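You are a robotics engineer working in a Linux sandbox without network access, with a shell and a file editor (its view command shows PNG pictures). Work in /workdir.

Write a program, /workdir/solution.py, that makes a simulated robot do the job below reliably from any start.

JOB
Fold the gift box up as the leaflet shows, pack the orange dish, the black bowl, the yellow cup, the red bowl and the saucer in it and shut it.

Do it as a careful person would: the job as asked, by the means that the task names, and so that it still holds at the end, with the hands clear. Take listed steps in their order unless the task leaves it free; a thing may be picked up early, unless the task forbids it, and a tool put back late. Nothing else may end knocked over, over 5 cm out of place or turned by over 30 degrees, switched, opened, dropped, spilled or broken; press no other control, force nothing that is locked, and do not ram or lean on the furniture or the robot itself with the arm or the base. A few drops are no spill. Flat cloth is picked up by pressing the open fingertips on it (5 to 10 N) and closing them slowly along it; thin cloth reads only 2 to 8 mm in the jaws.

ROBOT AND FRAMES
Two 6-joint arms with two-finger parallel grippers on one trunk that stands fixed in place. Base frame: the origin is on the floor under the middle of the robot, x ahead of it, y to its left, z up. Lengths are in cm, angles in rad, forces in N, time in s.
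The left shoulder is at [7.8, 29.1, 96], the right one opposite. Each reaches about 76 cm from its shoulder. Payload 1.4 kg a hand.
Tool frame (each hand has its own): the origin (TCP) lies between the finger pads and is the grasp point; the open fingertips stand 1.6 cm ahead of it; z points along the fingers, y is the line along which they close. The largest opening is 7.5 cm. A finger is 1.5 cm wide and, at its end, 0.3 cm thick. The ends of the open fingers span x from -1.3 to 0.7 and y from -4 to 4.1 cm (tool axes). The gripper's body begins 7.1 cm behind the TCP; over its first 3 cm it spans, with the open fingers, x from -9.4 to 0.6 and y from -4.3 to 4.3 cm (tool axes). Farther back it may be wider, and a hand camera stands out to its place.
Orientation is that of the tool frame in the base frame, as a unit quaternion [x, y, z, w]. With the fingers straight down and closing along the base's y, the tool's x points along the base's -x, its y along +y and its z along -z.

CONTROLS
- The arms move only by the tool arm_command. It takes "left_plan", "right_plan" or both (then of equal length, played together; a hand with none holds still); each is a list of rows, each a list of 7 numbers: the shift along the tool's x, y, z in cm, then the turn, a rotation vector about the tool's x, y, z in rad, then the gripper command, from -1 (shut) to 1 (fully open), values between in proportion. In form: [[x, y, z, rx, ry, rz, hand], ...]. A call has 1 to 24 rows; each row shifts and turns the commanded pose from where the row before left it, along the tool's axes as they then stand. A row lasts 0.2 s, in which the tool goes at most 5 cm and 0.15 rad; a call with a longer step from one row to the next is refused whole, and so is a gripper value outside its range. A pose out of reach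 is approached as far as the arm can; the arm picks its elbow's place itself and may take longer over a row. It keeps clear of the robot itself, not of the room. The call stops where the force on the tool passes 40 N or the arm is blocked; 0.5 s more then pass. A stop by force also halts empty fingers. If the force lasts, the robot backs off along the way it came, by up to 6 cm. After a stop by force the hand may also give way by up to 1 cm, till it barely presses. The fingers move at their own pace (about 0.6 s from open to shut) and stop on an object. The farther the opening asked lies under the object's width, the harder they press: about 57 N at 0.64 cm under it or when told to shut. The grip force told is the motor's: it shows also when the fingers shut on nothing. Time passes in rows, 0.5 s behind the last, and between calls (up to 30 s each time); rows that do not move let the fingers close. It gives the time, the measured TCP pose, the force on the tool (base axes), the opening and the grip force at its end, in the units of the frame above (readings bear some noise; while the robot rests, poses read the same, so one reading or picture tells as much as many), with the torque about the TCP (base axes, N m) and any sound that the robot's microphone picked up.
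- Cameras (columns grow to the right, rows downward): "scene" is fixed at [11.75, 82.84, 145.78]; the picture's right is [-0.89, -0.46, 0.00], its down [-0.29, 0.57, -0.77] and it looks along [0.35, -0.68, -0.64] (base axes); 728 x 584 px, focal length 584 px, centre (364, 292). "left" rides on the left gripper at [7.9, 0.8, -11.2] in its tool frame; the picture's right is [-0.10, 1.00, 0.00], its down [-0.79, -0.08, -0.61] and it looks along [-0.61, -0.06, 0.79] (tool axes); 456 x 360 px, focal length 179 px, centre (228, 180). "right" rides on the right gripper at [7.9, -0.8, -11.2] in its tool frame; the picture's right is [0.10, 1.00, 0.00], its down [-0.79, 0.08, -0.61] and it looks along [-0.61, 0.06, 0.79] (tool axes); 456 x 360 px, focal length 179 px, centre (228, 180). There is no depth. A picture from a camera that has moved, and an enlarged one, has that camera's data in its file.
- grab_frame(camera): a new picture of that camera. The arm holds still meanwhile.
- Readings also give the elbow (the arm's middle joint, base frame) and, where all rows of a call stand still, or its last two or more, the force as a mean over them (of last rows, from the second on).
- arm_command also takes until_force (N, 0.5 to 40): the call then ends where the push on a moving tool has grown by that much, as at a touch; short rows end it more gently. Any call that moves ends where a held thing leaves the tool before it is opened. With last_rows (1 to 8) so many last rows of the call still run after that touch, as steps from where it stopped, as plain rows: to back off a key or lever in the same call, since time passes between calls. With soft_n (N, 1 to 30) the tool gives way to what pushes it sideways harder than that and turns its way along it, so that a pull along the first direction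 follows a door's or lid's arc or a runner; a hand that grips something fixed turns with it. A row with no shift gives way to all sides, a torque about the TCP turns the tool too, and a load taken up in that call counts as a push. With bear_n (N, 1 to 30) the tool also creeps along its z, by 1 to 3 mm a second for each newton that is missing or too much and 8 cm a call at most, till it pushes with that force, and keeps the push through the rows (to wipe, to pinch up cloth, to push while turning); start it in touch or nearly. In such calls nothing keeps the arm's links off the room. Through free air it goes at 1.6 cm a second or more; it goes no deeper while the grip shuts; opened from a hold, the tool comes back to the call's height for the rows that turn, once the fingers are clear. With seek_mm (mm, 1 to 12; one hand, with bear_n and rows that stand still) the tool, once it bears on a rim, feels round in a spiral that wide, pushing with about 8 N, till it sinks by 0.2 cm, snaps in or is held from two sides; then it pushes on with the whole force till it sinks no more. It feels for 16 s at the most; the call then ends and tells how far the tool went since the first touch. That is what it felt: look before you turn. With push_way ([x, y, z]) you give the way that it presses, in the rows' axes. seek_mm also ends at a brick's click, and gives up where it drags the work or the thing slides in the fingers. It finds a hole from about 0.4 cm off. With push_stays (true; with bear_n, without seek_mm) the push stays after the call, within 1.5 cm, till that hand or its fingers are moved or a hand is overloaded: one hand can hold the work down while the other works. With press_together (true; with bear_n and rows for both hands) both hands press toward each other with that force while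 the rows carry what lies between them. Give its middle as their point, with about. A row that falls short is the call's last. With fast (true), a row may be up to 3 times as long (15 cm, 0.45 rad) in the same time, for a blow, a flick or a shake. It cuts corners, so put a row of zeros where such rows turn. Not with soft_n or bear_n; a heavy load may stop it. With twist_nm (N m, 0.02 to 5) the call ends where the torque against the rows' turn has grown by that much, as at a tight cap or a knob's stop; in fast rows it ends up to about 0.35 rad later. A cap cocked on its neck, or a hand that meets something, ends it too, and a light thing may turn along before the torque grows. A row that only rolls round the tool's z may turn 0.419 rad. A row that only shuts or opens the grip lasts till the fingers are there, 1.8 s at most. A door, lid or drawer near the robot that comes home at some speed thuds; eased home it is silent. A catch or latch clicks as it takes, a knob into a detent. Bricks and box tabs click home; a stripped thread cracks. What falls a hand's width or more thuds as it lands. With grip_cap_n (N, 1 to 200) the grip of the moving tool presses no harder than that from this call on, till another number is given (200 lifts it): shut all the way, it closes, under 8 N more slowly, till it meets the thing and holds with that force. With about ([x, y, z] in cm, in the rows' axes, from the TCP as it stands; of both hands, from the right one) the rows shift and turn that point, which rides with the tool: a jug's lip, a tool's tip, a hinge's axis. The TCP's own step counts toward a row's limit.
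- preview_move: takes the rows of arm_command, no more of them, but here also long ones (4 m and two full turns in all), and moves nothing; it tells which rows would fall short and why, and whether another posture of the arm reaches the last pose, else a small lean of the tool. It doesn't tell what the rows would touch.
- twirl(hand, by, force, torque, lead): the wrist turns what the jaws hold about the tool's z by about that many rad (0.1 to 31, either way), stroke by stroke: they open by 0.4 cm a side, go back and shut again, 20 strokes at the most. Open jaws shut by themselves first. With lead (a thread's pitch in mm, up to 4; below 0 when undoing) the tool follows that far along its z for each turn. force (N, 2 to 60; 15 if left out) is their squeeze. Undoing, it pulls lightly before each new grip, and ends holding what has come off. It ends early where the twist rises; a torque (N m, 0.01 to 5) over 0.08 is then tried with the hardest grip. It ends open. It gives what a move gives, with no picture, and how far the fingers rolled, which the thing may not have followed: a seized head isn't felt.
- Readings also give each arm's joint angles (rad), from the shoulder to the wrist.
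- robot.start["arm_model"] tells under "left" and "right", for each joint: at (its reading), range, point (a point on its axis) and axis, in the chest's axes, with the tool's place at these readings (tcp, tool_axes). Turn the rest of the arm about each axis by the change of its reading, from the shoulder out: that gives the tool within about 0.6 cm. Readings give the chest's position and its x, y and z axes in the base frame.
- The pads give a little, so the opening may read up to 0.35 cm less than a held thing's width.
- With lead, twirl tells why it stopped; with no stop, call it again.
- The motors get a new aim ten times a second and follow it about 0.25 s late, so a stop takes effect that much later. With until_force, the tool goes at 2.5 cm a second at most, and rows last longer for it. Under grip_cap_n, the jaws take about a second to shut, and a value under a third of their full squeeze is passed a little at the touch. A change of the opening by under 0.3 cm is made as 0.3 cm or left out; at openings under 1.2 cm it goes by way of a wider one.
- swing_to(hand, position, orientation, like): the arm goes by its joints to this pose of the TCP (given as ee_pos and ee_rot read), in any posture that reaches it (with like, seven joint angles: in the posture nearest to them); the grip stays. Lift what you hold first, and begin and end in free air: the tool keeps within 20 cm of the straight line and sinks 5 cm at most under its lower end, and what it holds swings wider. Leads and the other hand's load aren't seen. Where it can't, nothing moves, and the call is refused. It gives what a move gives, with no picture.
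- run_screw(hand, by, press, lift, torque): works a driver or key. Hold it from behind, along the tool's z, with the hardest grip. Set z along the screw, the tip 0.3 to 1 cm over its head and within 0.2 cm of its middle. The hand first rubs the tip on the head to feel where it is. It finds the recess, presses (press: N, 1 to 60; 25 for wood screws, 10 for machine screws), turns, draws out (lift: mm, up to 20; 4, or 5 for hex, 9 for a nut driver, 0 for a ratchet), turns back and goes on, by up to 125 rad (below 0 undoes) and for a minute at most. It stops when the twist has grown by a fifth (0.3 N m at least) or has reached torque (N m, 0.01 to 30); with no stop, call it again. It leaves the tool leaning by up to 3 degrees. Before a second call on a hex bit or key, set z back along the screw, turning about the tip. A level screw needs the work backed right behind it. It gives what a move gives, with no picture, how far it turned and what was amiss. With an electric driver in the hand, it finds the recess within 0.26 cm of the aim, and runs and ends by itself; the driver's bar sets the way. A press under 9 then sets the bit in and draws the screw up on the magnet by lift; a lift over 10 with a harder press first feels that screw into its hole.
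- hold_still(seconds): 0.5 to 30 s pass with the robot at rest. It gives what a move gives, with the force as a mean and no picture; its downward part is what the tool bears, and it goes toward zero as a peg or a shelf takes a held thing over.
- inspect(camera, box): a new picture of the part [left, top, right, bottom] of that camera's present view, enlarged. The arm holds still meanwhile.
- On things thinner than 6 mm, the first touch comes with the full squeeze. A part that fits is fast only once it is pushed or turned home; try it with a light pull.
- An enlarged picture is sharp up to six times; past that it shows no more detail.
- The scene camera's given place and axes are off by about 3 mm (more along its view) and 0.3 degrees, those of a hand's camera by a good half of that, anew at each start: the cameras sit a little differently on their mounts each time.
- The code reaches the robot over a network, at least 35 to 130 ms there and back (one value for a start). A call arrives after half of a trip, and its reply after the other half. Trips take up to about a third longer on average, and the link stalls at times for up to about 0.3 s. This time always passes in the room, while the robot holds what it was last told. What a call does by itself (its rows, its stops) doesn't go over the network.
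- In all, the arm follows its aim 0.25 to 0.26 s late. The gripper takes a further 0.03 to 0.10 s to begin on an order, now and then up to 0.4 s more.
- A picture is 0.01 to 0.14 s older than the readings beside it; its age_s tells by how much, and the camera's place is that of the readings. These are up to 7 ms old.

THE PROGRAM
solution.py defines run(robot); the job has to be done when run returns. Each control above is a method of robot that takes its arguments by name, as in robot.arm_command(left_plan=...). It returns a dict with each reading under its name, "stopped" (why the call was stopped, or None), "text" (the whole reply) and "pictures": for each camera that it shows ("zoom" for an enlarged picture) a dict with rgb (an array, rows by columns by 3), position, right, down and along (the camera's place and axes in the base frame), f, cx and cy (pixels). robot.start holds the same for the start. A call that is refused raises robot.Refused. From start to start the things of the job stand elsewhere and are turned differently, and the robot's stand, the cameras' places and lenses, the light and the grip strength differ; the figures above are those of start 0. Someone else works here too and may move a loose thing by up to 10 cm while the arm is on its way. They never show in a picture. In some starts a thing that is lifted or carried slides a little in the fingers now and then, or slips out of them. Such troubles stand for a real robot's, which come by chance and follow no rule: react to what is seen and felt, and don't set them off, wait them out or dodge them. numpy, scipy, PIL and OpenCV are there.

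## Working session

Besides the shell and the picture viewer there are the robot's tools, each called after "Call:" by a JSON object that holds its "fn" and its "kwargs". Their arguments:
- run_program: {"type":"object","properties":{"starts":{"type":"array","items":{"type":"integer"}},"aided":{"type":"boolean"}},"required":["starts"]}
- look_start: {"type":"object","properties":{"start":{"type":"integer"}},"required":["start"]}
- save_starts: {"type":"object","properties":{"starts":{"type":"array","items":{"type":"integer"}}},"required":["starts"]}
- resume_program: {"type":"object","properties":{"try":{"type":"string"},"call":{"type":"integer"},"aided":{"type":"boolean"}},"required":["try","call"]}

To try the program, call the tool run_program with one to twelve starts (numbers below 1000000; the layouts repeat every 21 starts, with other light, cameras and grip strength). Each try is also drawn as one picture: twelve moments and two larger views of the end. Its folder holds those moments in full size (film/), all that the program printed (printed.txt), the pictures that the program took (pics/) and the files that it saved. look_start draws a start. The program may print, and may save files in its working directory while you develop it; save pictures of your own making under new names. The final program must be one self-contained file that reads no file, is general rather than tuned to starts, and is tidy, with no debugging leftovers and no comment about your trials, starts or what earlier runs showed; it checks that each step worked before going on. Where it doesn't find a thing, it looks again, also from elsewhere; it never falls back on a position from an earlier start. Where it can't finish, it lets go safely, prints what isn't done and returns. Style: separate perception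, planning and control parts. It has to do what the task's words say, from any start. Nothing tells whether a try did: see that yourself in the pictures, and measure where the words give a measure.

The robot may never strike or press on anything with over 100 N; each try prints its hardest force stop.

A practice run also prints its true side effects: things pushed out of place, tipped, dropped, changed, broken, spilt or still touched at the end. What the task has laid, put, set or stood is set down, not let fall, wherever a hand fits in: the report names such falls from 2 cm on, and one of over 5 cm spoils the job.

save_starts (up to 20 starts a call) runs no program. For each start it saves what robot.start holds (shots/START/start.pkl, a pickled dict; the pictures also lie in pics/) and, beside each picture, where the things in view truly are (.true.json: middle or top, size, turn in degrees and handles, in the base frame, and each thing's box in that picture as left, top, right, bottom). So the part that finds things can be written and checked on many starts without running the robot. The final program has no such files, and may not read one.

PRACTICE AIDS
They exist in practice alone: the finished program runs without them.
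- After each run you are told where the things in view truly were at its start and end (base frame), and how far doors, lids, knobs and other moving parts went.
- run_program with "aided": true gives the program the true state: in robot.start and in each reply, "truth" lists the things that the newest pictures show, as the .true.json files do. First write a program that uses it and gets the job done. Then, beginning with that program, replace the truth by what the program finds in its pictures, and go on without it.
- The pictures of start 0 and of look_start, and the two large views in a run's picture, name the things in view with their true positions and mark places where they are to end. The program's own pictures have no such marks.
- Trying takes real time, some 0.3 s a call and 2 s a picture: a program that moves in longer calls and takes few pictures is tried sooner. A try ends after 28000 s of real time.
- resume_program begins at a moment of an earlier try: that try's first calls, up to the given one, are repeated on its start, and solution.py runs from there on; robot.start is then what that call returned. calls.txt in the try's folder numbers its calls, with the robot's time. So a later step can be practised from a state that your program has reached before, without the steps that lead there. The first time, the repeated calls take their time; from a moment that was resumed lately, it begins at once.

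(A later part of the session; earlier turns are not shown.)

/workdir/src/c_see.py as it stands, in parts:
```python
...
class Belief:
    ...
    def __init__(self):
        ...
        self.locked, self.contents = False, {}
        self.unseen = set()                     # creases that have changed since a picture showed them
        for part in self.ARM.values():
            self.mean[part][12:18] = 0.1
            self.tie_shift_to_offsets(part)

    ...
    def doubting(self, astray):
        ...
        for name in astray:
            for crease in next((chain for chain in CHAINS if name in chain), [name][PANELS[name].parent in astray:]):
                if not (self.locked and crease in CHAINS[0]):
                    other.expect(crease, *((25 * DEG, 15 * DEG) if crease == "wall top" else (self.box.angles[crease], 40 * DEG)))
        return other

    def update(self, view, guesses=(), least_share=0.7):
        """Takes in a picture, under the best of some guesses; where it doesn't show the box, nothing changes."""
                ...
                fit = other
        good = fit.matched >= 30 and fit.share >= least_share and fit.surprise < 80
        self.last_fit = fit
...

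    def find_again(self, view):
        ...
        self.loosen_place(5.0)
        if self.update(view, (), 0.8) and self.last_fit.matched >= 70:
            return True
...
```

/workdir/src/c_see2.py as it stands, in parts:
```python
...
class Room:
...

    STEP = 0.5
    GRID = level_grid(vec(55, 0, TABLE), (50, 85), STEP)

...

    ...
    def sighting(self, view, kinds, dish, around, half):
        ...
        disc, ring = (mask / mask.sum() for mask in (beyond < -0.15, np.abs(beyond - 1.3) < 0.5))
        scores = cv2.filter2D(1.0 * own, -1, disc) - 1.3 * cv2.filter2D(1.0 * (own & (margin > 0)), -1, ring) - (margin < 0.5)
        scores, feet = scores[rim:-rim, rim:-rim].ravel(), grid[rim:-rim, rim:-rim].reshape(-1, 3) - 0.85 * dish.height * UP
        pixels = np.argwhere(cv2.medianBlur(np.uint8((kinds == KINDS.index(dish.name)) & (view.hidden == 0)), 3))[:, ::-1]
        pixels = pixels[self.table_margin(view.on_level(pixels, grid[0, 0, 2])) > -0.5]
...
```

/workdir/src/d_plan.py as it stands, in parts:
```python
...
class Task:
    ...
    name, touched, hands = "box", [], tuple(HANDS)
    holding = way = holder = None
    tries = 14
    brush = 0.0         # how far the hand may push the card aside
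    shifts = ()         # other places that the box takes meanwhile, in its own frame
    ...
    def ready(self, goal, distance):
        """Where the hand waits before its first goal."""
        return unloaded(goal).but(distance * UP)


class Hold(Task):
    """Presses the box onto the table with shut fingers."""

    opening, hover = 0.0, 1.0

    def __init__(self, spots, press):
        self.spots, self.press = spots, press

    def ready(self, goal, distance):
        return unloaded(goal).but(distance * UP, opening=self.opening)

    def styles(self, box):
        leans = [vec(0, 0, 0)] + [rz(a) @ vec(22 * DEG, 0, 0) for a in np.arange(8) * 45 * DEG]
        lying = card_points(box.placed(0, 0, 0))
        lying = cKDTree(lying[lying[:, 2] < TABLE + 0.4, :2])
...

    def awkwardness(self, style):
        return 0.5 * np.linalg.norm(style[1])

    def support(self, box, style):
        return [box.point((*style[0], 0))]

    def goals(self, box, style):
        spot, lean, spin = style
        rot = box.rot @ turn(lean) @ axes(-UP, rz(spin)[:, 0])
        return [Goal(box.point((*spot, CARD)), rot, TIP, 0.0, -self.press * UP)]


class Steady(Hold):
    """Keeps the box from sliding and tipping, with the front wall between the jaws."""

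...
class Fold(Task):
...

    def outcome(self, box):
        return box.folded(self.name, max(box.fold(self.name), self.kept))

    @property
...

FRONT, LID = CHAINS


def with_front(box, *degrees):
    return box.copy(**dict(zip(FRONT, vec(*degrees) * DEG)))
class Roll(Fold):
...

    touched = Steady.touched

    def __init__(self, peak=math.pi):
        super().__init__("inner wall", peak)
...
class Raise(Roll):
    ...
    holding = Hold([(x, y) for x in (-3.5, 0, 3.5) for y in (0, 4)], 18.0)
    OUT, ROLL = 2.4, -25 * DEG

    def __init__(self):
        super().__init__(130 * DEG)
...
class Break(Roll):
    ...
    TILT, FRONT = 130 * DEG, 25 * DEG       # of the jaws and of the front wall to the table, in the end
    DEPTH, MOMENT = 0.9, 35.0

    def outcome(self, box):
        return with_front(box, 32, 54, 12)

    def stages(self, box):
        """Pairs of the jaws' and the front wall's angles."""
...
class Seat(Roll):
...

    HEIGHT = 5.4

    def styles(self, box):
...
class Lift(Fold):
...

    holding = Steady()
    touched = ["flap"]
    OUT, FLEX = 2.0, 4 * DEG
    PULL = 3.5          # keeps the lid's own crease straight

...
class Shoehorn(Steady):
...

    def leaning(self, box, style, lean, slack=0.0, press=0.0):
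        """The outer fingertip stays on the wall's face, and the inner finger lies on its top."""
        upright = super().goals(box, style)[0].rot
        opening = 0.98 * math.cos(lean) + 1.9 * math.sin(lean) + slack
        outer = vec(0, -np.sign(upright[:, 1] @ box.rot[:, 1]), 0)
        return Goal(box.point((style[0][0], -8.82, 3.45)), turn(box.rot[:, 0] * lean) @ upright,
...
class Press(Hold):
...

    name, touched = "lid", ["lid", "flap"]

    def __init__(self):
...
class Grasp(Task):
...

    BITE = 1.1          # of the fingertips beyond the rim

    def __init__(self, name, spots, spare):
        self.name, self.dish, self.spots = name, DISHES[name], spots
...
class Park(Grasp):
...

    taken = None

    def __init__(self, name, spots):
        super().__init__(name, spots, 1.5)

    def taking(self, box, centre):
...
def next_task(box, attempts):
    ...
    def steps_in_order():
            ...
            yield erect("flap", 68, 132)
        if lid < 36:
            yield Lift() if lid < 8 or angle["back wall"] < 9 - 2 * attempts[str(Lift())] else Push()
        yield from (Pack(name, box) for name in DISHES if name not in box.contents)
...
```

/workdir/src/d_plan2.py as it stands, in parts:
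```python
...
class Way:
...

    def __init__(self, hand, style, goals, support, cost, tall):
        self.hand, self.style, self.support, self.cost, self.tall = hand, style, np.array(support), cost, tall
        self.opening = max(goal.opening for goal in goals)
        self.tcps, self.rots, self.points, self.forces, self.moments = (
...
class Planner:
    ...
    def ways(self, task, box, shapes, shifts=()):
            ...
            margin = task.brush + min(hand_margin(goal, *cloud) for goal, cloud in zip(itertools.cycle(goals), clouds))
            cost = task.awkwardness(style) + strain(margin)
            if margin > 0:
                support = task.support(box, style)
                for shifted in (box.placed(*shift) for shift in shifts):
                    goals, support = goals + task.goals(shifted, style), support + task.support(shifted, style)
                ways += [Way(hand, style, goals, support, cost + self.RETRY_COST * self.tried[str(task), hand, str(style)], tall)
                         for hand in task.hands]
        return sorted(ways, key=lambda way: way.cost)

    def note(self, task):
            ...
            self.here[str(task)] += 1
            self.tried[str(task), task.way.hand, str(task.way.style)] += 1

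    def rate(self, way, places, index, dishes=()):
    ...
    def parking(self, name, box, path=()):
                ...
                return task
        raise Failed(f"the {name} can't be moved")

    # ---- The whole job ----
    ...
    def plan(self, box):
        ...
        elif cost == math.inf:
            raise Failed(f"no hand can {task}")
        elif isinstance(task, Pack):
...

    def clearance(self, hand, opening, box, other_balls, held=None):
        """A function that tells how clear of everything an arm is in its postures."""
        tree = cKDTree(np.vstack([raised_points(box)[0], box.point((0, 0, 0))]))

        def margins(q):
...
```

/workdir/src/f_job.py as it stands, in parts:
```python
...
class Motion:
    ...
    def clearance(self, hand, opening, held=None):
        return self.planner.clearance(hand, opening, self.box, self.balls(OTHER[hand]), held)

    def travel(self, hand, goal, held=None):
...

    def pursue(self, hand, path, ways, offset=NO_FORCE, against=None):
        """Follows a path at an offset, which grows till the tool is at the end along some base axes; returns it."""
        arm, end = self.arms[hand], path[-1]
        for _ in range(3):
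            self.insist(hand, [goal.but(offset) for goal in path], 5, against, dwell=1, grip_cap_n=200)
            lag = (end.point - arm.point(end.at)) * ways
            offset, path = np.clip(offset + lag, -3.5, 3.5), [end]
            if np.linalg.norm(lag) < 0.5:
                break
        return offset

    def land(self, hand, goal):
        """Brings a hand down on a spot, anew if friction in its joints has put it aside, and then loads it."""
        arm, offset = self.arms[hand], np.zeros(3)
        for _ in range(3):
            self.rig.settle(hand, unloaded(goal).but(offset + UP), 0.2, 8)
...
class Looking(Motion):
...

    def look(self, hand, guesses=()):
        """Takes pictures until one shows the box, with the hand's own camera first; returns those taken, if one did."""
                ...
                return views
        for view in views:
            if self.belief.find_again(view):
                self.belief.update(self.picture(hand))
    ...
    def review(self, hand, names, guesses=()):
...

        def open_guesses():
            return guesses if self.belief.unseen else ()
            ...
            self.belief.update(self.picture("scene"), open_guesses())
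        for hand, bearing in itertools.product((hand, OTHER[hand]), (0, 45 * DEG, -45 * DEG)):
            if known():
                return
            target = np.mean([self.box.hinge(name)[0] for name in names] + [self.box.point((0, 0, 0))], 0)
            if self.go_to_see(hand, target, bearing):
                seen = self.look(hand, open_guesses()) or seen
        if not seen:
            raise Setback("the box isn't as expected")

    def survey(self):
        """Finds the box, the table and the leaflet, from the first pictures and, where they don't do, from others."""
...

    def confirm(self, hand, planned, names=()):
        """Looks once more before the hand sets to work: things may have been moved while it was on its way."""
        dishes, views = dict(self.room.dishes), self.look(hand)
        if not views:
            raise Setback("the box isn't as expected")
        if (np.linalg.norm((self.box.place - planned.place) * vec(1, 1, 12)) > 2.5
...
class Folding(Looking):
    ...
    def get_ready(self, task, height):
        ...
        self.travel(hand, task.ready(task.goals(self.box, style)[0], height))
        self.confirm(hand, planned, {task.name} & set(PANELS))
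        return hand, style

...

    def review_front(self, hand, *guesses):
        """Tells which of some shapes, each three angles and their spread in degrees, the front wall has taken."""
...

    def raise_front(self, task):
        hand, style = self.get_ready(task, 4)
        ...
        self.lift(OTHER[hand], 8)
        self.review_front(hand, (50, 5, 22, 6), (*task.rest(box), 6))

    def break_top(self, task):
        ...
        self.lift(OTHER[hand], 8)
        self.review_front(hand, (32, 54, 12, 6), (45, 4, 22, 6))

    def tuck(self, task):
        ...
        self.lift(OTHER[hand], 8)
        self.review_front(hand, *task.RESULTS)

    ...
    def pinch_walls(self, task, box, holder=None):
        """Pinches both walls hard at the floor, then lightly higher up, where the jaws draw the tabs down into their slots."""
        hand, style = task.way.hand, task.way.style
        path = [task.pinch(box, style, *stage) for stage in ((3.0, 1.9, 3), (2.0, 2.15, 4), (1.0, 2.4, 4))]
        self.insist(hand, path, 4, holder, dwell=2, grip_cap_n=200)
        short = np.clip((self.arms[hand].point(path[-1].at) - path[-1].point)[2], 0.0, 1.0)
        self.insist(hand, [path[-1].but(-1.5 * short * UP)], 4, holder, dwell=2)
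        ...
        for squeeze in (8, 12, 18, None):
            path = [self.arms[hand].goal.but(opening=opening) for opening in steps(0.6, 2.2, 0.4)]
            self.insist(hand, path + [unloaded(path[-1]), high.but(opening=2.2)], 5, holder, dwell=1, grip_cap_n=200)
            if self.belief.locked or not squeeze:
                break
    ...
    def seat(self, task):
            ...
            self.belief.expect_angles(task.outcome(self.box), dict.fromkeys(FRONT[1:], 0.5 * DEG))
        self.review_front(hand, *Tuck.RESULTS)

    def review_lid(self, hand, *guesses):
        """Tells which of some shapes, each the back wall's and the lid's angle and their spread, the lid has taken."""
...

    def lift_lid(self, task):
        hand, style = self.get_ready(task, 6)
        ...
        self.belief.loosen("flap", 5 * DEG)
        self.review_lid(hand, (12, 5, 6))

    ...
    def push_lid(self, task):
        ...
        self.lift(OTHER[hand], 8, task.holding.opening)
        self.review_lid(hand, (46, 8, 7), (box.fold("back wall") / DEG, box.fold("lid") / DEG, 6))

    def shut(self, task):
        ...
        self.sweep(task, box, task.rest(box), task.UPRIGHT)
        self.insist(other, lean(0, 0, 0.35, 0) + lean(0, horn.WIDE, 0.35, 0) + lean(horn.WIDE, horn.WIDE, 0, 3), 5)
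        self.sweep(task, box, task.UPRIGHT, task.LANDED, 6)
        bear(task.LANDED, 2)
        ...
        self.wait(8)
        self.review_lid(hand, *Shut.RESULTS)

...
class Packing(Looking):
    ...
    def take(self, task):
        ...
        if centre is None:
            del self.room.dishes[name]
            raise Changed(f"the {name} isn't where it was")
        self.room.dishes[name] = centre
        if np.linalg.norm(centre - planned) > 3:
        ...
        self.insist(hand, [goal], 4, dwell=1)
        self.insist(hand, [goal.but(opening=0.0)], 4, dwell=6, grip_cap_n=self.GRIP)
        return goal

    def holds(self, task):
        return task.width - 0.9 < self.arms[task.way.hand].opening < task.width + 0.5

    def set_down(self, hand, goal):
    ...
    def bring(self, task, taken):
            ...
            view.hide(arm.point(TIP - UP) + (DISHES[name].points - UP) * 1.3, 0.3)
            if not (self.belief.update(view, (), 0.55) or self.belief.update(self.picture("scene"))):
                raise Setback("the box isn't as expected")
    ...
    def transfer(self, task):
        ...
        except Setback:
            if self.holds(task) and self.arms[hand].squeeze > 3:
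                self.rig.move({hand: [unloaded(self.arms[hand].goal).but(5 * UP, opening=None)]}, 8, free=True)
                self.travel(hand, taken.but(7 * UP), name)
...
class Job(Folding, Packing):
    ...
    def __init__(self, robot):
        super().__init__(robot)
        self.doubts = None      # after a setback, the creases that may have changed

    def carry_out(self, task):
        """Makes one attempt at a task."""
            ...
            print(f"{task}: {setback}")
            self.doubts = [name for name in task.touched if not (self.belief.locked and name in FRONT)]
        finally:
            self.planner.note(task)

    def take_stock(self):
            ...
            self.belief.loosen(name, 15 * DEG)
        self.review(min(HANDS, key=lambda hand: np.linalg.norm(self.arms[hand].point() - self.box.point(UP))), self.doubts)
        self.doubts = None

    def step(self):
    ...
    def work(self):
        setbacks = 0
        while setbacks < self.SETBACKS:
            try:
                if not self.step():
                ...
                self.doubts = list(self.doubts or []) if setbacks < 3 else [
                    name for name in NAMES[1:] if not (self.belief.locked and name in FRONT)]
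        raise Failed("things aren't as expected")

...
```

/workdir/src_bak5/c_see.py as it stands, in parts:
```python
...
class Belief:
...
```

```bash
cd /workdir && grep -n "Tuck\|STOP" runs/086_start32/log.txt | cut -c1-200; awk '/^## /{f=($3=="Tuck")} f' runs/086_start32/detail.txt | cut -c1-170 | head -50; grep -n "def creases_of" -A6 src/b_models.py; grep -n "^CHAINS" src/*.py; sed -n 1,45p src/c_see.py
```

```text
22:   327 STOP row 9 (left hand): the force on the tool passed its
25:304 Tuck iw r(1.5,1.0,0.0) 52s 46,2,8(e0.6) fw 29/90 wt 55±4/71 iw 12±3/109  
27:338 Tuck iw r(0.0,1.0,0.2) 70s 46,2,8(e0.6) fw 88/90 wt 81/81 iw 98/98  
30:   393 STOP row 2 (left hand): the force on the tool passed its
## 304 Tuck iw r(1.5,1.0,0.0) ((0, 17), array([0., 0., 0.]), np.float64(3.141592653589793))
 306 look hand sh0.91/172/1 46,2,8(e0.5) fw 29/24 wt 55±6/60 iw 12±8/15 fs 82
   309 l at [ 0.1 16.9  0.7] goal [-0.  17.   0.3] drot [-0. -0. -0.] F [  0.  -0. -17.] o 0.0 36.3  5.1 0.06 W20
 311 look hand sh0.92/188/1 46,2,8(e0.5) fw 29/24 wt 55±4/60 iw 12±3/15 fs 82
   313 r at [-1.6 -9.8  4. ] goal [-1.5 -9.9  4.3] drot [1. 0. 0.] F [-0.  4. -1.] o 4.08 0.5  1.8 0.04 W7
   313 l at [ 0.  16.8  0.7] goal [-0.  17.   0.3] drot [-1.  0. -0.] F [  0.  -2. -18.] o 0.0 36.5  4.8 0.03 W20
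   314 r at [-1.7 -6.5  5. ] goal [-1.5 -6.3  4.7] drot [1. 1. 0.] F [  0.   2. -11.] o 3.8 1.0  3.9 0.11 W10
   314 l at [ 0.1 16.8  0.7] goal [-0.  17.   0.3] drot [-1.  0. -0.] F [ -0.  -0. -18.] o 0.0 36.6  5.0 0.05 W20
   315 r at [-1.6 -6.5  4.7] goal [-1.5 -6.2  3.6] drot [ 1.  1. -0.] F [  1.   2. -13.] o 3.27 3.5  4.4 0.09 W13
   315 l at [ 0.1 16.9  0.7] goal [-0.  17.   0.3] drot [-1.  0. -0.] F [ -0.  -0. -18.] o 0.0 37.0  5.0 0.05 W20
   316 r at [-1.7 -6.4  4.5] goal [-1.5 -6.2  2.8] drot [ 1.  1. -0.] F [  1.   3. -14.] o 3.05 9.8  5.3 0.09 W14
   316 l at [ 0.1 16.9  0.7] goal [-0.  17.   0.3] drot [-1.  0. -0.] F [ -0.  -0. -18.] o 0.0 36.7  5.0 0.05 W20
   317 r at [-1.9 -6.1  0.9] goal [-1.5 -6.2  2.1] drot [-0.  1.  0.] F [-0. -0. -7.] o 3.33 0.0  2.7 0.07 W9
   317 l at [ 0.1 16.8  0.7] goal [-0.  17.   0.3] drot [-1.  0. -0.] F [ -0.  -0. -18.] o 0.0 36.5  5.0 0.05 W20
   318 r at [-2.4 -6.4  2. ] goal [-1.5 -6.4  4.4] drot [-1.  2.  0.] F [ 0. -1. -1.] o 2.65 0.5  1.1 0.05 W9
   318 l at [ 0.  16.8  0.7] goal [-0.  17.   0.3] drot [-1.  0. -0.] F [  0.  -0. -18.] o 0.0 37.1  5.0 0.05 W20
   319 r at [-2.4 -6.4  2.3] goal [-1.5 -6.4  5.5] drot [-1.  2.  1.] F [ 0. -1.  2.] o 2.67 1.0  1.3 0.03 W3
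   319 l at [ 0.  16.8  0.7] goal [-0.  17.   0.3] drot [-1.  0. -0.] F [  0.  -0. -18.] o 0.0 36.3  5.0 0.05 W20
   320 r at [-2.4 -6.5  3. ] goal [-1.5 -6.4  6.4] drot [-1.  2.  0.] F [-0. -1.  0.] o 2.67 2.2  1.5 0.02 W3
   320 l at [ 0.  16.8  0.7] goal [-0.  17.   0.3] drot [-1.  0. -0.] F [  0.  -0. -18.] o 0.0 36.5  5.0 0.05 W20
   321 r at [-2.3 -7.4  4. ] goal [-1.5 -7.8  5.8] drot [2. 3. 0.] F [ 1. -1. -2.] o 1.82 46.0  1.4 0.07 W13
   321 l at [ 0.  16.8  0.7] goal [-0.  17.   0.3] drot [-0.  0. -0.] F [  0.   0. -18.] o 0.0 37.1  5.0 0.06 W20
   322 r at [-2.3 -7.4  3. ] goal [-1.5 -7.8  4.2] drot [2. 2. 0.] F [ 1. -1. -2.] o 1.8 44.4  1.0 0.06 W6
   322 l at [ 0.1 16.9  0.7] goal [-0.  17.   0.3] drot [-0.  0. -0.] F [ -0.  -0. -18.] o 0.0 37.0  5.1 0.06 W19
   323 r at [-2.4 -7.5  3. ] goal [-1.5 -7.8  3.6] drot [2. 2. 0.] F [ 1. -1. -5.] o 1.77 43.2  1.3 0.06 W8
   323 l at [ 0.  16.8  0.7] goal [-0.  17.   0.3] drot [-0.  0. -0.] F [  0.   0. -18.] o 0.0 36.3  5.0 0.06 W21
   324 r at [-2.4 -7.5  2.5] goal [-1.5 -7.8  3. ] drot [1. 2. 0.] F [ 1. -1. -6.] o 1.75 41.9  2.5 0.06 W8
   324 l at [ 0.1 16.9  0.7] goal [-0.  17.   0.3] drot [-0.  0. -0.] F [ -0.  -0. -18.] o 0.0 36.8  5.1 0.06 W20
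   325 r at [-2.2 -6.6  1.3] goal [-1.5 -6.4  1. ] drot [-0.  1.  0.] F [ 1.  0. -2.] o 2.4 2.6  2.4 0.03 W6
   325 l at [ 0.  16.8  0.7] goal [-0.  17.   0.3] drot [-0.  0. -0.] F [  0.   0. -18.] o 0.0 36.2  5.1 0.06 W20
   326 r at [-2.3 -6.6  1.3] goal [-1.5 -6.4  0.5] drot [-0.  2.  0.] F [ 1.  0. -7.] o 2.42 2.8  2.6 0.02 W7
   326 l at [ 0.1 16.9  0.7] goal [-0.  17.   0.3] drot [-0.  0. -0.] F [ -0.  -0. -18.] o 0.0 36.8  5.1 0.06 W21
   327 STOP row 9 (left hand): the force on the tool passed its
      r dev [1.1 0.3 0. ] 1.2 0.06 W1 9 10
      l dev [-1.3  0.7 -5.2] 5.4 0.05 W1 9 10
  ! tuck the inner wall: stopped in row 9 (left hand): the force on the tool passed its limit at 40 N (the readings are from after the stop); the commanded pose is now th
304 Tuck iw r(1.5,1.0,0.0) 52s 46,2,8(e0.6) fw 29/90 wt 55±4/71 iw 12±3/109  
 330 NOFIT hand sh0.67/95/13 46,2,8(e0.6) fw 29±15/90 wt 55±16/70 iw 12±21/109 fs 82
 331 NOFIT scene sh0.68/104/19 46,2,8(e0.6) fw 29±15/90 wt 55±16/70 iw 12±21/109 fs 82
 332 look hand sh0.73/165/10 46,2,8(e0.7) fw 42±5/90 iw 36±4/109 nfe 103/90 fs 82 ffe 83±2/90
 333 look scene sh0.80/127/3 46,2,8(e0.6) wt 27±12/70 iw 43±2/109 nfe 103/90 fs 82 ffe 83/90
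 336 look hand sh0.76/203/5 46,2,8(e0.6) wt 43±10/70 iw 94/109 nfe 83/90 fs 82/88
 338 look hand sh0.81/157/2 46,2,8(e0.6) wt 42±9/70 iw 94/109 nfe 80/90 fs 82/88 ffe 80/90
## 338 Tuck iw r(0.0,1.0,0.2) ((0, 17), array([0., 0., 0.]), np.float64(3.141592653589793))
 340 look hand sh0.78/147/2 46,2,8(e0.6) wt 35±6/70 iw 101 nfe 80/90 fs 82 ffe 80
   342 l at [-0.  17.   0.7] goal [ 0.  17.   0.3] drot [0. 0. 0.] F [  0.  -0. -17.] o 0.0 38.9  5.1 0.05 W19
 344 look hand sh0.77/136/4 46,2,8(e0.6) wt 35±6/70 iw 101/108 nfe 80/90 fs 83 ffe 80/90
   348 r at [ 0.  -8.7  1.4] goal [ 0.  -9.3  2. ] drot [-2. -1.  1.] F [-2. -0.  5.] o 3.2 25.3  1.9 0.07 W1
   348 l at [-0.1 16.9  0.7] goal [-0.  17.   0.3] drot [-0. -0.  0.] F [  0.  -2. -15.] o 0.0 38.8  4.9 0.03 W20
   349 r at [ 0.1 -9.   1.4] goal [-0.  -9.9  2. ] drot [-2. -1.  1.] F [-2. -1.  6.] o 3.2 25.0  1.8 0.09 W6
237:def creases_of(name):
238-    return ["wall top", "inner wall"] if name == "inner wall" else [name]
239-
240-
241-def kept_angle(peak):
242-    """The angle that a panel springs back to from its farthest fold."""
243-    return CREASE_KEEPS * max(0.0, peak - CREASE_YIELD)
src/c_see.py:43:CHAINS = ["front wall", "wall top", "inner wall"], ["back wall", "lid"]

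# ======================================================================================
# Perception: the box, and the errors of arms and cameras
# ======================================================================================

def rim_samples(spacing=0.6):
    """Points on the panels' rims: panel, place, outward normal, and the crease they lie on."""
    rows = []
    loops = [(name, panel.outline, 1) for name, panel in PANELS.items()]
    loops += [("floor", np.array(slot), -1) for slot in SLOTS]
    for name, outline, sense in loops:
        for a, b in zip(outline, np.roll(outline, -1, 0)):
            length = np.linalg.norm(b - a)
            count = int(length / spacing)
            normal = vec(b[1] - a[1], a[0] - b[0]) / length
            if inside(outline, ((a + b) / 2 + 0.02 * normal)[None])[0] == (sense > 0):
                normal = -normal
            for i in range(count):
                point = a + (b - a) * (i + 0.5) / count
                beyond = (point + 0.05 * normal)[None]
                crease = 0
                for other, panel in PANELS.items():
                    if other != name and sense > 0 and inside(panel.outline, beyond)[0]:
                        crease = max(NAMES.index(other), NAMES.index(name))
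                rows.append((NAMES.index(name), *point, 0, *normal, 0, crease))
    rows = np.array(rows)
    return rows[:, 0].astype(int), rows[:, 1:4], rows[:, 4:7], rows[:, 7].astype(int)


RIM_PANEL, RIM_POINT, RIM_NORMAL, RIM_CREASE = rim_samples()


def carried_by(name):
    """Indices of a panel and of all that hang on it."""
    group = [name]
    for other, panel in PANELS.items():
        if panel.parent in group:
            group.append(other)
    return [NAMES.index(n) for n in group]


CARRIED = {name: np.isin(np.arange(len(NAMES)), carried_by(name)) for name in NAMES}
CHAINS = ["front wall", "wall top", "inner wall"], ["back wall", "lid"]
CARD_CHROMA = vec(0.27, -0.38)      # log(R / G) and log(B / G) of brown card in white light
```

```bash
cd /workdir/tmp && cat > e90.py <<'E'
from ed import *
# A
sub('c_see2.py', """        scores = cv2.filter2D(1.0 * own, -1, disc) - 1.3 * cv2.filter2D(1.0 * (own & (margin > 0)), -1, ring) - (margin < 0.5)
""", """        scores = cv2.filter2D(1.0 * own, -1, disc) - 1.3 * cv2.filter2D(1.0 * (own & (margin > 0)), -1, ring)
        scores -= (margin < 0.5) | (np.min([np.linalg.norm((grid - arm_base(hand))[..., :2], axis=-1) for hand in HANDS], 0) > self.REACH)
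""")
sub('c_see2.py', """    STEP = 0.5
""", """    STEP, REACH = 0.5, 75.0
""")
sub('d_plan2.py', """        raise Failed(f"the {name} can't be moved")
""", """        del self.room.dishes[name]
        raise Setback(f"the {name} can't be moved")
""")
sub('d_plan2.py', """raise Failed(f"no hand can {task}")""", """raise Setback(f"no hand can {task}")""")
sub('f_job.py', """                    name for name in NAMES[1:] if not (self.belief.locked and name in FRONT)]
        raise Failed("things aren't as expected")
""", """                    name for name in NAMES[1:] if not (self.belief.locked and name in FRONT)]
                if setbacks == self.SETBACKS:
                    raise
""")
sub('f_job.py', """        while setbacks < self.SETBACKS:
""", """        while True:
""")
# B
sub('d_plan.py', """    holding = way = holder = None
    tries = 14
""", """    chain, RESULTS = (), ()     # creases that turn together; rows of their likely angles and spread afterwards, in degrees
    holding = way = holder = taken = None
    tries = 14
""")
sub('d_plan.py', """        \"\"\"Where the hand waits before its first goal.\"\"\"
        return unloaded(goal).but(distance * UP)
""", """        \"\"\"Where the hand waits before its first goal.\"\"\"
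        return unloaded(goal).but(distance * UP)

    def kind_of(self, style):
        \"\"\"What styles have in common that would fail alike.\"\"\"
        return str(style)

    def blindness(self, goal, points):
        \"\"\"What it costs if points block the view that the hand's camera needs at a goal.\"\"\"
        return 0.0

    def guesses(self, box, spread=0):
        \"\"\"The shapes that the task may leave, each with its creases' spreads; with a spread, also the one it began with.\"\"\"
        if not self.chain or (box.locked and self.chain == FRONT):
            return []
        rows = [*self.RESULTS] + [(*(box.angles[name] / DEG for name in self.chain), spread)] * (spread > 0)
        return [(box.copy(**dict(zip(self.chain, vec(*row) * DEG))), dict.fromkeys(self.chain, row[-1] * DEG)) for row in rows]
""")
sub('d_plan.py', """    def awkwardness(self, style):
        return abs(style[2])

    def goal(self, centre, heading, lean):
""", """    def awkwardness(self, style):
        return abs(style[2])

    def kind_of(self, style):
        return round(style[1] / (45 * DEG)) % 8, round(style[2] / (25 * DEG))

    def blindness(self, goal, points):
        parts, dish = np.linspace(0, 0.9, 16), goal.point
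        eyes = np.array([goal.backed(back).tcp + goal.rot @ CAMERA_PLACE for back in (0, 3, 6)])
        gaps = cKDTree(points).query(eyes[:, None] + parts[:, None] * (dish - eyes[:, None]))[0] if len(points) else math.inf
        return 4.0 * (self.LOOKS and np.any(gaps < 0.6 + 1.6 * parts))

    def goal(self, centre, heading, lean):
""")
sub('d_plan.py', """    BITE = 1.1          # of the fingertips beyond the rim
""", """    BITE = 1.1          # of the fingertips beyond the rim
    LOOKS = True        # whether the hand's camera has to see the dish
""")
sub('d_plan.py', """    taken = None

    def __init__(self, name, spots):
        super().__init__(name, spots, 1.5)
""", """    LOOKS = False

    def __init__(self, name, spots):
        super().__init__(name, spots, 1.5)
""")
sub('d_plan.py', """    taken = None

    def __init__(self, name, spots):
        super().__init__(name, spots, [DISHES[name].flare])
""", """    LOOKS = False

    def __init__(self, name, spots):
        super().__init__(name, spots, [DISHES[name].flare])
""")
sub('d_plan2.py', """    def __init__(self, hand, style, goals, support, cost, tall):
        self.hand, self.style, self.support, self.cost, self.tall = hand, style, np.array(support), cost, tall
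""", """    def __init__(self, hand, style, kind, goals, support, cost, tall):
        self.hand, self.style, self.kind = hand, style, kind
        self.support, self.cost, self.tall = np.array(support), cost, tall
""")
sub('d_plan2.py', """            cost = task.awkwardness(style) + strain(margin)
            if margin > 0:
                support = task.support(box, style)
""", """            if margin > 0:
                cost = task.awkwardness(style) + strain(margin) + task.blindness(goals[0], points)
                support = task.support(box, style)
""")
sub('d_plan2.py', """                ways += [Way(hand, style, goals, support, cost + self.RETRY_COST * self.tried[str(task), hand, str(style)], tall)
                         for hand in task.hands]
""", """                for hand in task.hands:
                    kind = str(task), hand, task.kind_of(style)
                    ways.append(Way(hand, style, kind, goals, support, cost + self.RETRY_COST * self.tried[kind], tall))
""")
sub('d_plan2.py', """            self.tried[str(task), task.way.hand, str(task.way.style)] += 1
""", """            self.tried.update(way.kind for way in (task.way, task.taken) if way)
""")
# C
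sub('f_job.py', """        self.insist(hand, [goal.but(opening=0.0)], 4, dwell=6, grip_cap_n=self.GRIP)
        return goal

    def holds(self, task):
        return task.width - 0.9 < self.arms[task.way.hand].opening < task.width + 0.5
""", """        for dwell in (6, 3, 3, 3):
            self.insist(hand, [goal.but(opening=0.0)], 4, dwell=dwell, grip_cap_n=self.GRIP)
            if arm.squeeze > self.GRIP / 2:
                break
        return goal

    def holds(self, task):
        arm = self.arms[task.way.hand]
        return arm.squeeze > 3 and max(0.12, task.width - 0.9) < arm.opening < task.width + 0.5
""")
sub('f_job.py', """            if self.holds(task) and self.arms[hand].squeeze > 3:
""", """            if self.holds(task):
""")
# E
sub('c_see.py', """        self.unseen = set()                     # creases that have changed since a picture showed them
""", """        self.unseen = set()                     # creases that have changed since a picture showed them
        self.guesses = []                       # shapes that they may have made, with the spreads of their angles
        self.rumours = []                       # unexpected shapes that single pictures have shown, with the cameras' places
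""")
between('c_see.py', """    def update(self, view, guesses=(), least_share=0.7):""", """        good = fit.matched >= 30 and""", '''    def open_guesses(self):
        return self.guesses if self.unseen else []

    def credits(self, fit, prior, view):
        """A crease that no hand has touched is taken to have turned far only once pictures from two places show that."""
        touched = self.unseen | set(prior.unsure())
        turned = [self.INDEX[name] for name in NAMES[1:]
                  if not touched & set(chain_of(name)) and abs(fit.mean - prior.mean)[self.INDEX[name]] > 15 * DEG]
        if not turned or any(np.abs(fit.mean - mean)[turned].max() < 12 * DEG and np.linalg.norm(view.position - place) > 10
                             for mean, place in self.rumours):
            return True
        self.rumours.append((fit.mean, view.position))
        return False

    def update(self, view, least_share=0.7):
        """Takes in a picture, under the best of the open guesses; where it doesn't show the box, nothing changes."""
        priors = [self.guessing(*guess) for guess in self.open_guesses()] or [self]
        fit, prior = max(((prior.best_fit(view), prior) for prior in priors), key=lambda pair: pair[0].merit)
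        if fit.astray and fit.matched >= 30:
            other = prior.doubting(fit.astray).best_fit(view)
            if (other.merit > fit.merit + 20 and other.matched - other.misfit > fit.matched - fit.misfit + 10
                    and self.credits(other, prior, view)):
                fit = other
''')
sub('c_see.py', """self.update(view, (), 0.8)""", """self.update(view, 0.8)""")
sub('f_job.py', """self.belief.update(view, (), 0.55)""", """self.belief.update(view, 0.55)""")
sub('c_see.py', """            for crease in next((chain for chain in CHAINS if name in chain), [name][PANELS[name].parent in astray:]):
                if not (self.locked and crease in CHAINS[0]):
                    other.expect(crease, *((25 * DEG, 15 * DEG) if crease == "wall top" else (self.box.angles[crease], 40 * DEG)))
""", """            if name not in FRONT + LID and PANELS[name].parent in astray:
                continue
            for crease in chain_of(name):
                if not (self.locked and crease in FRONT):
                    other.expect(crease, *((25 * DEG, 15 * DEG) if crease == "wall top" else (self.box.angles[crease], 40 * DEG)))
""")
sub('c_see.py', """CHAINS = ["front wall", "wall top", "inner wall"], ["back wall", "lid"]
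""", "")
sub('b_models.py', """def creases_of(name):
""", """FRONT, LID = ["front wall", "wall top", "inner wall"], ["back wall", "lid"]       # creases that turn together


def chain_of(name):
    return next((chain for chain in (FRONT, LID) if name in chain), [name])


def creases_of(name):
""")
sub('d_plan.py', """FRONT, LID = CHAINS


""", "")
between('f_job.py', """    def look(self, hand, guesses=()):""", """        for view in views:
            if self.belief.find_again""", '''    def look(self, hand):
        """Takes pictures, with the hand's own camera first, until one shows the box and nothing unexpected.

        Returns those taken, if any showed the box.
        """
        views, seen = [], False
        for camera in (hand, "scene", OTHER[hand]):
            views.append(self.picture(camera))
            rumours = len(self.belief.rumours)
            seen |= self.belief.update(views[-1])
            if seen and len(self.belief.rumours) == rumours:
                break
        if seen:
            return views
''')
between('f_job.py', """        def open_guesses():""", """        for hand, bearing in itertools.product((hand, OTHER[hand])""", '''        self.belief.unseen, self.belief.guesses = set(names), guesses
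        if guesses:
            self.belief.expect_angles(*guesses[0])
        seen = self.look(hand)
        if seen and not known():
            self.belief.update(self.picture("scene"))
''')
sub('f_job.py', """seen = self.look(hand, open_guesses()) or seen""", """seen = self.look(hand) or seen""")
sub('f_job.py', """            if known():
                return
            target""", """            if known():
                break
            target""")
sub('f_job.py', """        if not seen:
            raise Setback("the box isn't as expected")

    def survey""", """        self.belief.guesses = []
        if not seen:
            raise Setback("the box isn't as expected")

    def survey""")
sub('f_job.py', """        return self.planner.clearance(hand, opening, self.box, self.balls(OTHER[hand]), held)
""", """        shapes = [self.box] + [box for box, _ in self.belief.open_guesses()]
        return self.planner.clearance(hand, opening, shapes, self.balls(OTHER[hand]), held)
""")
sub('d_plan2.py', """    def clearance(self, hand, opening, box, other_balls, held=None):
        \"\"\"A function that tells how clear of everything an arm is in its postures.\"\"\"
        tree = cKDTree(np.vstack([raised_points(box)[0], box.point((0, 0, 0))]))
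""", """    def clearance(self, hand, opening, shapes, other_balls, held=None):
        \"\"\"A function that tells how clear of everything an arm is in its postures, whichever shape the box has.\"\"\"
        tree = cKDTree(np.vstack([raised_points(box)[0] for box in shapes] + [shapes[0].point((0, 0, 0))]))
""")
# F
sub('f_job.py', """    def confirm(self, hand, planned, names=()):
        \"\"\"Looks once more before the hand sets to work: things may have been moved while it was on its way.\"\"\"
        dishes, views = dict(self.room.dishes), self.look(hand)
        if not views:
""", """    def confirm(self, hand, planned, names=(), held=False):
        \"\"\"Looks once more before the hand sets to work: things may have been moved while it was on its way.\"\"\"
        dishes, views = dict(self.room.dishes), self.look(hand)
        if not views:
            if held:
                return
""")
sub('f_job.py', """{task.name} & set(PANELS))
""", """{task.name} & set(PANELS), bool(task.holder))
""")
# G
sub('d_plan.py', """        if lid < 36:
""", """        if lid < 30:
""")
# H
sub('d_plan.py', """    def leaning(self, box, style, lean, slack=0.0, press=0.0):
        \"\"\"The outer fingertip stays on the wall's face, and the inner finger lies on its top.\"\"\"
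        upright = super().goals(box, style)[0].rot
        opening = 0.98 * math.cos(lean) + 1.9 * math.sin(lean) + slack
""", """    def snug(self, lean):
        \"\"\"The opening at which the inner finger lies on the wall's top.\"\"\"
        return 0.98 * math.cos(lean) + 1.9 * math.sin(lean)

    def leaning(self, box, style, lean, slack=0.0, press=0.0):
        \"\"\"The outer fingertip stays on the wall's face.\"\"\"
        upright, opening = super().goals(box, style)[0].rot, self.snug(lean) + slack
""")
sub('f_job.py', """        self.insist(other, lean(0, 0, 0.35, 0) + lean(0, horn.WIDE, 0.35, 0) + lean(horn.WIDE, horn.WIDE, 0, 3), 5)
""", """        loose = [horn.leaning(box, task.holder.style, angle, horn.snug(horn.WIDE) + 0.35 - horn.snug(angle))
                 for angle in (0, 0, 0, *steps(0, horn.WIDE, 6 * DEG))]
        self.insist(other, loose + lean(horn.WIDE, horn.WIDE, 0, 3), 5)
""")
# I
between('f_job.py', """    def review_front(self, hand, *guesses):""", """    def raise_front(""", '''    def review_result(self, hand, task, spread=0):
        """Tells which shape a task has left a chain of creases in; with a spread, it may be as it was."""
        self.belief.loosen_place(0.4)
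        self.review(hand, ["lid" if task.chain == LID else "front wall"], task.guesses(self.box, spread))

''')
sub('f_job.py', """self.review_front(hand, (50, 5, 22, 6), (*task.rest(box), 6))""", """self.review_result(hand, task, 6)""")
sub('f_job.py', """self.review_front(hand, (32, 54, 12, 6), (45, 4, 22, 6))""", """self.review_result(hand, task)""")
sub('f_job.py', """self.review_front(hand, *task.RESULTS)""", """self.review_result(hand, task)""", 2)
sub('f_job.py', """self.review_front(hand, *Tuck.RESULTS)""", """self.review_result(hand, task)""")
between('f_job.py', """    def review_lid(self, hand, *guesses):""", """    def lift_lid(""", "")
sub('f_job.py', """self.review_lid(hand, (12, 5, 6))""", """self.review_result(hand, task)""")
sub('f_job.py', """self.review_lid(hand, (46, 8, 7), (box.fold("back wall") / DEG, box.fold("lid") / DEG, 6))""", """self.review_result(hand, task, 6)""")
sub('f_job.py', """self.review_lid(hand, *Shut.RESULTS)""", """self.review_result(hand, task)""", 2)
sub('d_plan.py', """    touched = Steady.touched

    def __init__(self, peak=math.pi):""", """    touched, chain = Steady.touched, FRONT

    def __init__(self, peak=math.pi):""")
sub('d_plan.py', """    OUT, ROLL = 2.4, -25 * DEG
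""", """    OUT, ROLL = 2.4, -25 * DEG
    RESULTS = [(50, 5, 22, 6)]
""")
sub('d_plan.py', """    def outcome(self, box):
        return with_front(box, 50, 5, 22)
""", """    def outcome(self, box):
        return with_front(box, *self.RESULTS[0])
""")
sub('d_plan.py', """    DEPTH, MOMENT = 0.9, 35.0

    def outcome(self, box):
        return with_front(box, 32, 54, 12)
""", """    DEPTH, MOMENT = 0.9, 35.0
    RESULTS = (32, 54, 12, 6), (45, 4, 22, 6)

    def outcome(self, box):
        return with_front(box, *self.RESULTS[0])
""")
sub('d_plan.py', """    HEIGHT = 5.4
""", """    HEIGHT, RESULTS = 5.4, Tuck.RESULTS
""")
sub('d_plan.py', """    touched = ["flap"]
    OUT, FLEX = 2.0, 4 * DEG
""", """    touched, chain, RESULTS = ["flap"], LID, [(12, 5, 6)]
    OUT, FLEX = 2.0, 4 * DEG
""")
sub('d_plan.py', """    holding = Steady()
    touched = ["lid", "flap"]
""", """    holding = Steady()
    touched, chain, RESULTS = ["lid", "flap"], LID, [(46, 8, 7)]
""")
sub('d_plan.py', """    name, touched = "lid", ["lid", "flap"]
""", """    name, touched, chain, RESULTS = "lid", ["lid", "flap"], LID, Shut.RESULTS
""")
sub('f_job.py', """        self.doubts = None      # after a setback, the creases that may have changed
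""", """        self.doubts = None      # after a setback, the creases that may have changed
        self.guesses = []       # and the shapes that they may have made
""")
sub('f_job.py', """            self.doubts = [name for name in task.touched if not (self.belief.locked and name in FRONT)]
""", """            self.doubts = [name for name in task.touched if not (self.belief.locked and name in FRONT)]
            self.guesses = task.guesses(self.box, 10)[::-1]
""")
sub('f_job.py', """        self.review(min(HANDS, key=lambda hand: np.linalg.norm(self.arms[hand].point() - self.box.point(UP))), self.doubts)
        self.doubts = None
""", """        nearest = min(HANDS, key=lambda hand: np.linalg.norm(self.arms[hand].point() - self.box.point(UP)))
        self.review(nearest, self.doubts, self.guesses)
        self.doubts, self.guesses = None, []
""")
between('f_job.py', """    def pursue(self, hand, path""", """    def land(self""", '''    def pursue(self, hand, path, ways, offset=NO_FORCE, against=None):
        """Follows a path at an offset, which grows, though never upward, till the tool is at the end along some base axes.

        Returns the offset.
        """
        arm, end = self.arms[hand], path[-1]
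        for _ in range(3):
            self.insist(hand, [goal.but(offset) for goal in path], 5, against, dwell=1, grip_cap_n=200)
            before, path = offset, [end]
            offset = np.clip(offset + (end.point - arm.point(end.at)) * ways, -3.5, (3.5, 3.5, 0))
            if np.linalg.norm(offset - before) < 0.5:
                break
        return offset

''')
sub('f_job.py', """            path = [self.arms[hand].goal.but(opening=opening) for opening in steps(0.6, 2.2, 0.4)]
            self.insist(hand, path + [unloaded(path[-1]), high.but(opening=2.2)], 5, holder, dwell=1, grip_cap_n=200)
""", """            here = unloaded(arm.goal).but(point=arm.point(arm.goal.at))
            path = [here] + [here.but(opening=opening) for opening in steps(0.6, 2.2, 0.4)]
            self.insist(hand, path + [high.but(opening=2.2)], 5, holder, dwell=1, grip_cap_n=200)
""")
sub('f_job.py', """        hand, style = task.way.hand, task.way.style
        path = [task.pinch(box, style, *stage)""", """        hand, style, arm = task.way.hand, task.way.style, self.arms[task.way.hand]
        path = [task.pinch(box, style, *stage)""")
sub('f_job.py', """        short = np.clip((self.arms[hand].point(path[-1].at)""", """        short = np.clip((arm.point(path[-1].at)""")
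E
python3 e90.py && cd .. && grep -n "CHAINS\|review_front\|review_lid\|\.clearance(" src/*.py dev/*.py tmp/p1.py; grep -n "position" src/c_see.py | head; cat tmp/p1.py | head -50; cat dev/off.py
```

```text
src/f_job.py:23:        return self.planner.clearance(hand, opening, shapes, self.balls(OTHER[hand]), held)
src/f_job.py:28:                                   self.clearance(hand, goal.opening, held))
src/f_job.py:151:        goal = self.planner.lookout(hand, target, bearing, self.clearance(hand, FULL_OPENING))
52:        self.given_at = np.array(picture["position"], float)
500:        if not turned or any(np.abs(fit.mean - mean)[turned].max() < 12 * DEG and np.linalg.norm(view.position - place) > 10
503:        self.rumours.append((fit.mean, view.position))
exec(open('dev/off.py').read())
rooms=pickle.load(open('tmp/rooms.pkl','rb'))
def sim(n,verbose):
    room,box=rooms[n]; box=Box(*box.place); pl=Planner(room); t0=time.time(); out=[]
    for i in range(70):
        t1=time.time()
        try: task=pl.plan(box)
        except Failed as e: out.append(f'FAILED {e}'); break
        if task is None: break
        w=task.way; c=pl.rate(w,box.place[None],np.arange(1))[1]
        if verbose: print(i,task,w.hand,[np.round(x,2).tolist() for x in w.style],round(float(w.cost),2),c.round(2),task.holder and (np.round(task.holder.style[0],1).tolist(),round(float(task.holder.cost),2)),f'{time.time()-t1:.1f}s',flush=True)
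        pl.note(task)
        if isinstance(task,(Drag,Slide)): box=box.placed(*task.path[-1]); out.append(f'[{box.x:.0f},{box.y:.0f},{D(box.yaw):.0f}]')
        elif isinstance(task,Pack): box=box.copy(); box.contents[task.name]=w.style[0]; del room.dishes[task.name]; out.append(f'{task.name[0]}{c[0]:.1f}')
        elif isinstance(task,(Park,Draw)): room.dishes[task.name]=box.point(w.style[0]); out.append(f'{type(task).__name__} {task.name[:3]}{room.dishes[task.name][:2].round()}')
        else: box=task.outcome(box); out.append(f'{type(task).__name__[:2]}{c[0]:.1f}')
    print(n,rooms[n][1].place[:2].round(),' '.join(out),f'{time.time()-t0:.0f}s',flush=True)
for n in sys.argv[2:]: sim(int(n),sys.argv[1]=='v')
exec(open('/workdir/dev/lib.py').read())
RAD=math.radians
def st(b,**k):
    for n,v in k.items():
        for name in NAMES:
            if (''.join(w[0] for w in name.split()) if ' ' in name else name)==n: b=b.folded(name,RAD(v))
    return b
def sty(w): return w and (w.hand,[x if isinstance(x,str) else round(float(x),2) for x in w.style if np.ndim(x)==0],w.holder and (np.round(w.holder.style[0],1),np.degrees(w.holder.style[1]).round(),round(D(w.holder.style[2]))))
def fmap(pl,op,b,places):
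    best={h:np.full(len(places.rows),-9.) for h in HANDS}
    for w in pl.ways(op,b):
        m=pl.way_margin(w,places); ok=np.flatnonzero(m>np.maximum(0,best[w.hand]))
        if len(ok):
            sub=Places(places.rows[ok])
            for g in w.goals:
                for q in sub.postures(w.hand,g): m[ok]=np.minimum(m[ok],platform_margin(arm_balls(w.hand,q,g.opening)))
        best[w.hand]=np.maximum(best[w.hand],m)
    return best
XS=np.arange(32,55,3); YS=np.arange(12,-25,-4); YAWS=(-30,-15,0,15,30)
def showmaps(pl,ops):
    places=Places([(x,y,RAD(a)) for x in XS for a in YAWS for y in YS])
    maps=[]
    for op,b in ops:
        m=fmap(pl,op,b,places); maps.append((f'{type(op).__name__} {op.name} {D(op.peak):.0f}',m))
    return maps
def pr(tag,l,r=None):
    print(tag)
    ch=np.where(l>.3,np.where(r>.3,'B','L'),np.where(r>.3,'R',np.where(np.maximum(l,r)>0,'+','.'))) if r is not None else l
    for x,row in zip(XS,ch.reshape(len(XS),len(YAWS),-1)): print(x,' '.join(''.join(c) for c in row))
import types,zlib
_m=sys.modules.setdefault('sol',types.ModuleType('sol'))
for _k,_v in list(globals().items()):
    if isinstance(_v,type): setattr(_m,_k,_v)
def state(run,n): return pickle.loads(zlib.decompress(open(glob.glob(f'/workdir/runs/{run:03d}_*/s{n}.pkl')[0],'rb').read()))[2]
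DN=['orange dish','black bowl','yellow cup','red bowl','saucer']
def firsts():
    out=pickle.load(open('/workdir/tmp/first.pkl','rb'))
    for views,b,oks in out.values():
        for v in views: v.log=np.log(cv2.GaussianBlur(v.rgb.astype(np.float32), (0, 0), 0.7) + 6)
    return out
```

```bash
cd /workdir && sed -n 44,100p src/c_see.py; sed -n 236,252p src/b_models.py
```

```text
class View:
    """A picture with its camera, whose pose is corrected by a small twist about a pivot."""

    def __init__(self, picture, pivot, twist_per_state):
        self.rgb = np.asarray(picture["rgb"])
        self.log = np.log(cv2.GaussianBlur(self.rgb.astype(np.float32), (0, 0), 0.7) + 6)
        self.given_at = np.array(picture["position"], float)
        self.given_rot = axes(picture["along"], picture["right"])
        self.f = float(picture["f"])
        self.centre = vec(picture["cx"], picture["cy"]) - 0.5
        self.pivot = pivot
        self.twist_per_state = twist_per_state
        self.hidden = np.zeros(self.rgb.shape[:2], np.uint8)
        self.card = CARD_CHROMA

    def correct(self, state):
        twist = self.twist_per_state @ state
        spin = turn(twist[3:])
        self.rot = spin @ self.given_rot
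        self.moved_pivot = self.pivot + twist[:3]
        self.at = self.moved_pivot + spin @ (self.given_at - self.pivot)

    def project(self, points):
        """Pixels and depths of points."""
        local = (np.asarray(points, float) - self.at) @ self.rot
        depth = local[..., 2]
        return self.centre + self.f * local[..., :2] / np.maximum(depth, 0.5)[..., None], depth

    def scale(self, box):
        """Pixels to the centimetre at the box."""
        return self.f / np.linalg.norm(self.at - box.point(UP))

    def on_level(self, pixels, height):
        """Where the rays of pixels meet a level plane."""
        flat = (np.asarray(pixels, float) - self.centre) / self.f
        rays = np.concatenate([flat, np.ones_like(flat[..., :1])], -1) @ self.rot.T
        return self.at + rays * ((height - self.at[2]) / np.minimum(rays[..., 2:], -1e-3))

    def hide(self, hull, grow):
        """Marks what a convex body covers."""
        pixels, depth = self.project(hull)
        if depth.min() > 1.0:
            outline = cv2.convexHull(np.clip(pixels, -5000, 5000).astype(np.int32))
            cv2.fillConvexPoly(self.hidden, outline, 1)
            cv2.polylines(self.hidden, [outline], True, 1, max(1, int(2 * grow * self.f / depth.mean())))

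    def shows(self, points, border=3):
        pixels, depth = self.project(points)
        height, width = self.hidden.shape
        column, row = np.round(pixels).astype(int).T
        within = ((depth > 3) & (column >= border) & (column < width - border)
                  & (row >= border) & (row < height - border))
        return within & (self.hidden[row.clip(0, height - 1), column.clip(0, width - 1)] == 0)

    def sample(self, image, pixels):

FRONT, LID = ["front wall", "wall top", "inner wall"], ["back wall", "lid"]       # creases that turn together


def chain_of(name):
    return next((chain for chain in (FRONT, LID) if name in chain), [name])


def creases_of(name):
    return ["wall top", "inner wall"] if name == "inner wall" else [name]


def kept_angle(peak):
    """The angle that a panel springs back to from its farthest fold."""
    return CREASE_KEEPS * max(0.0, peak - CREASE_YIELD)
```

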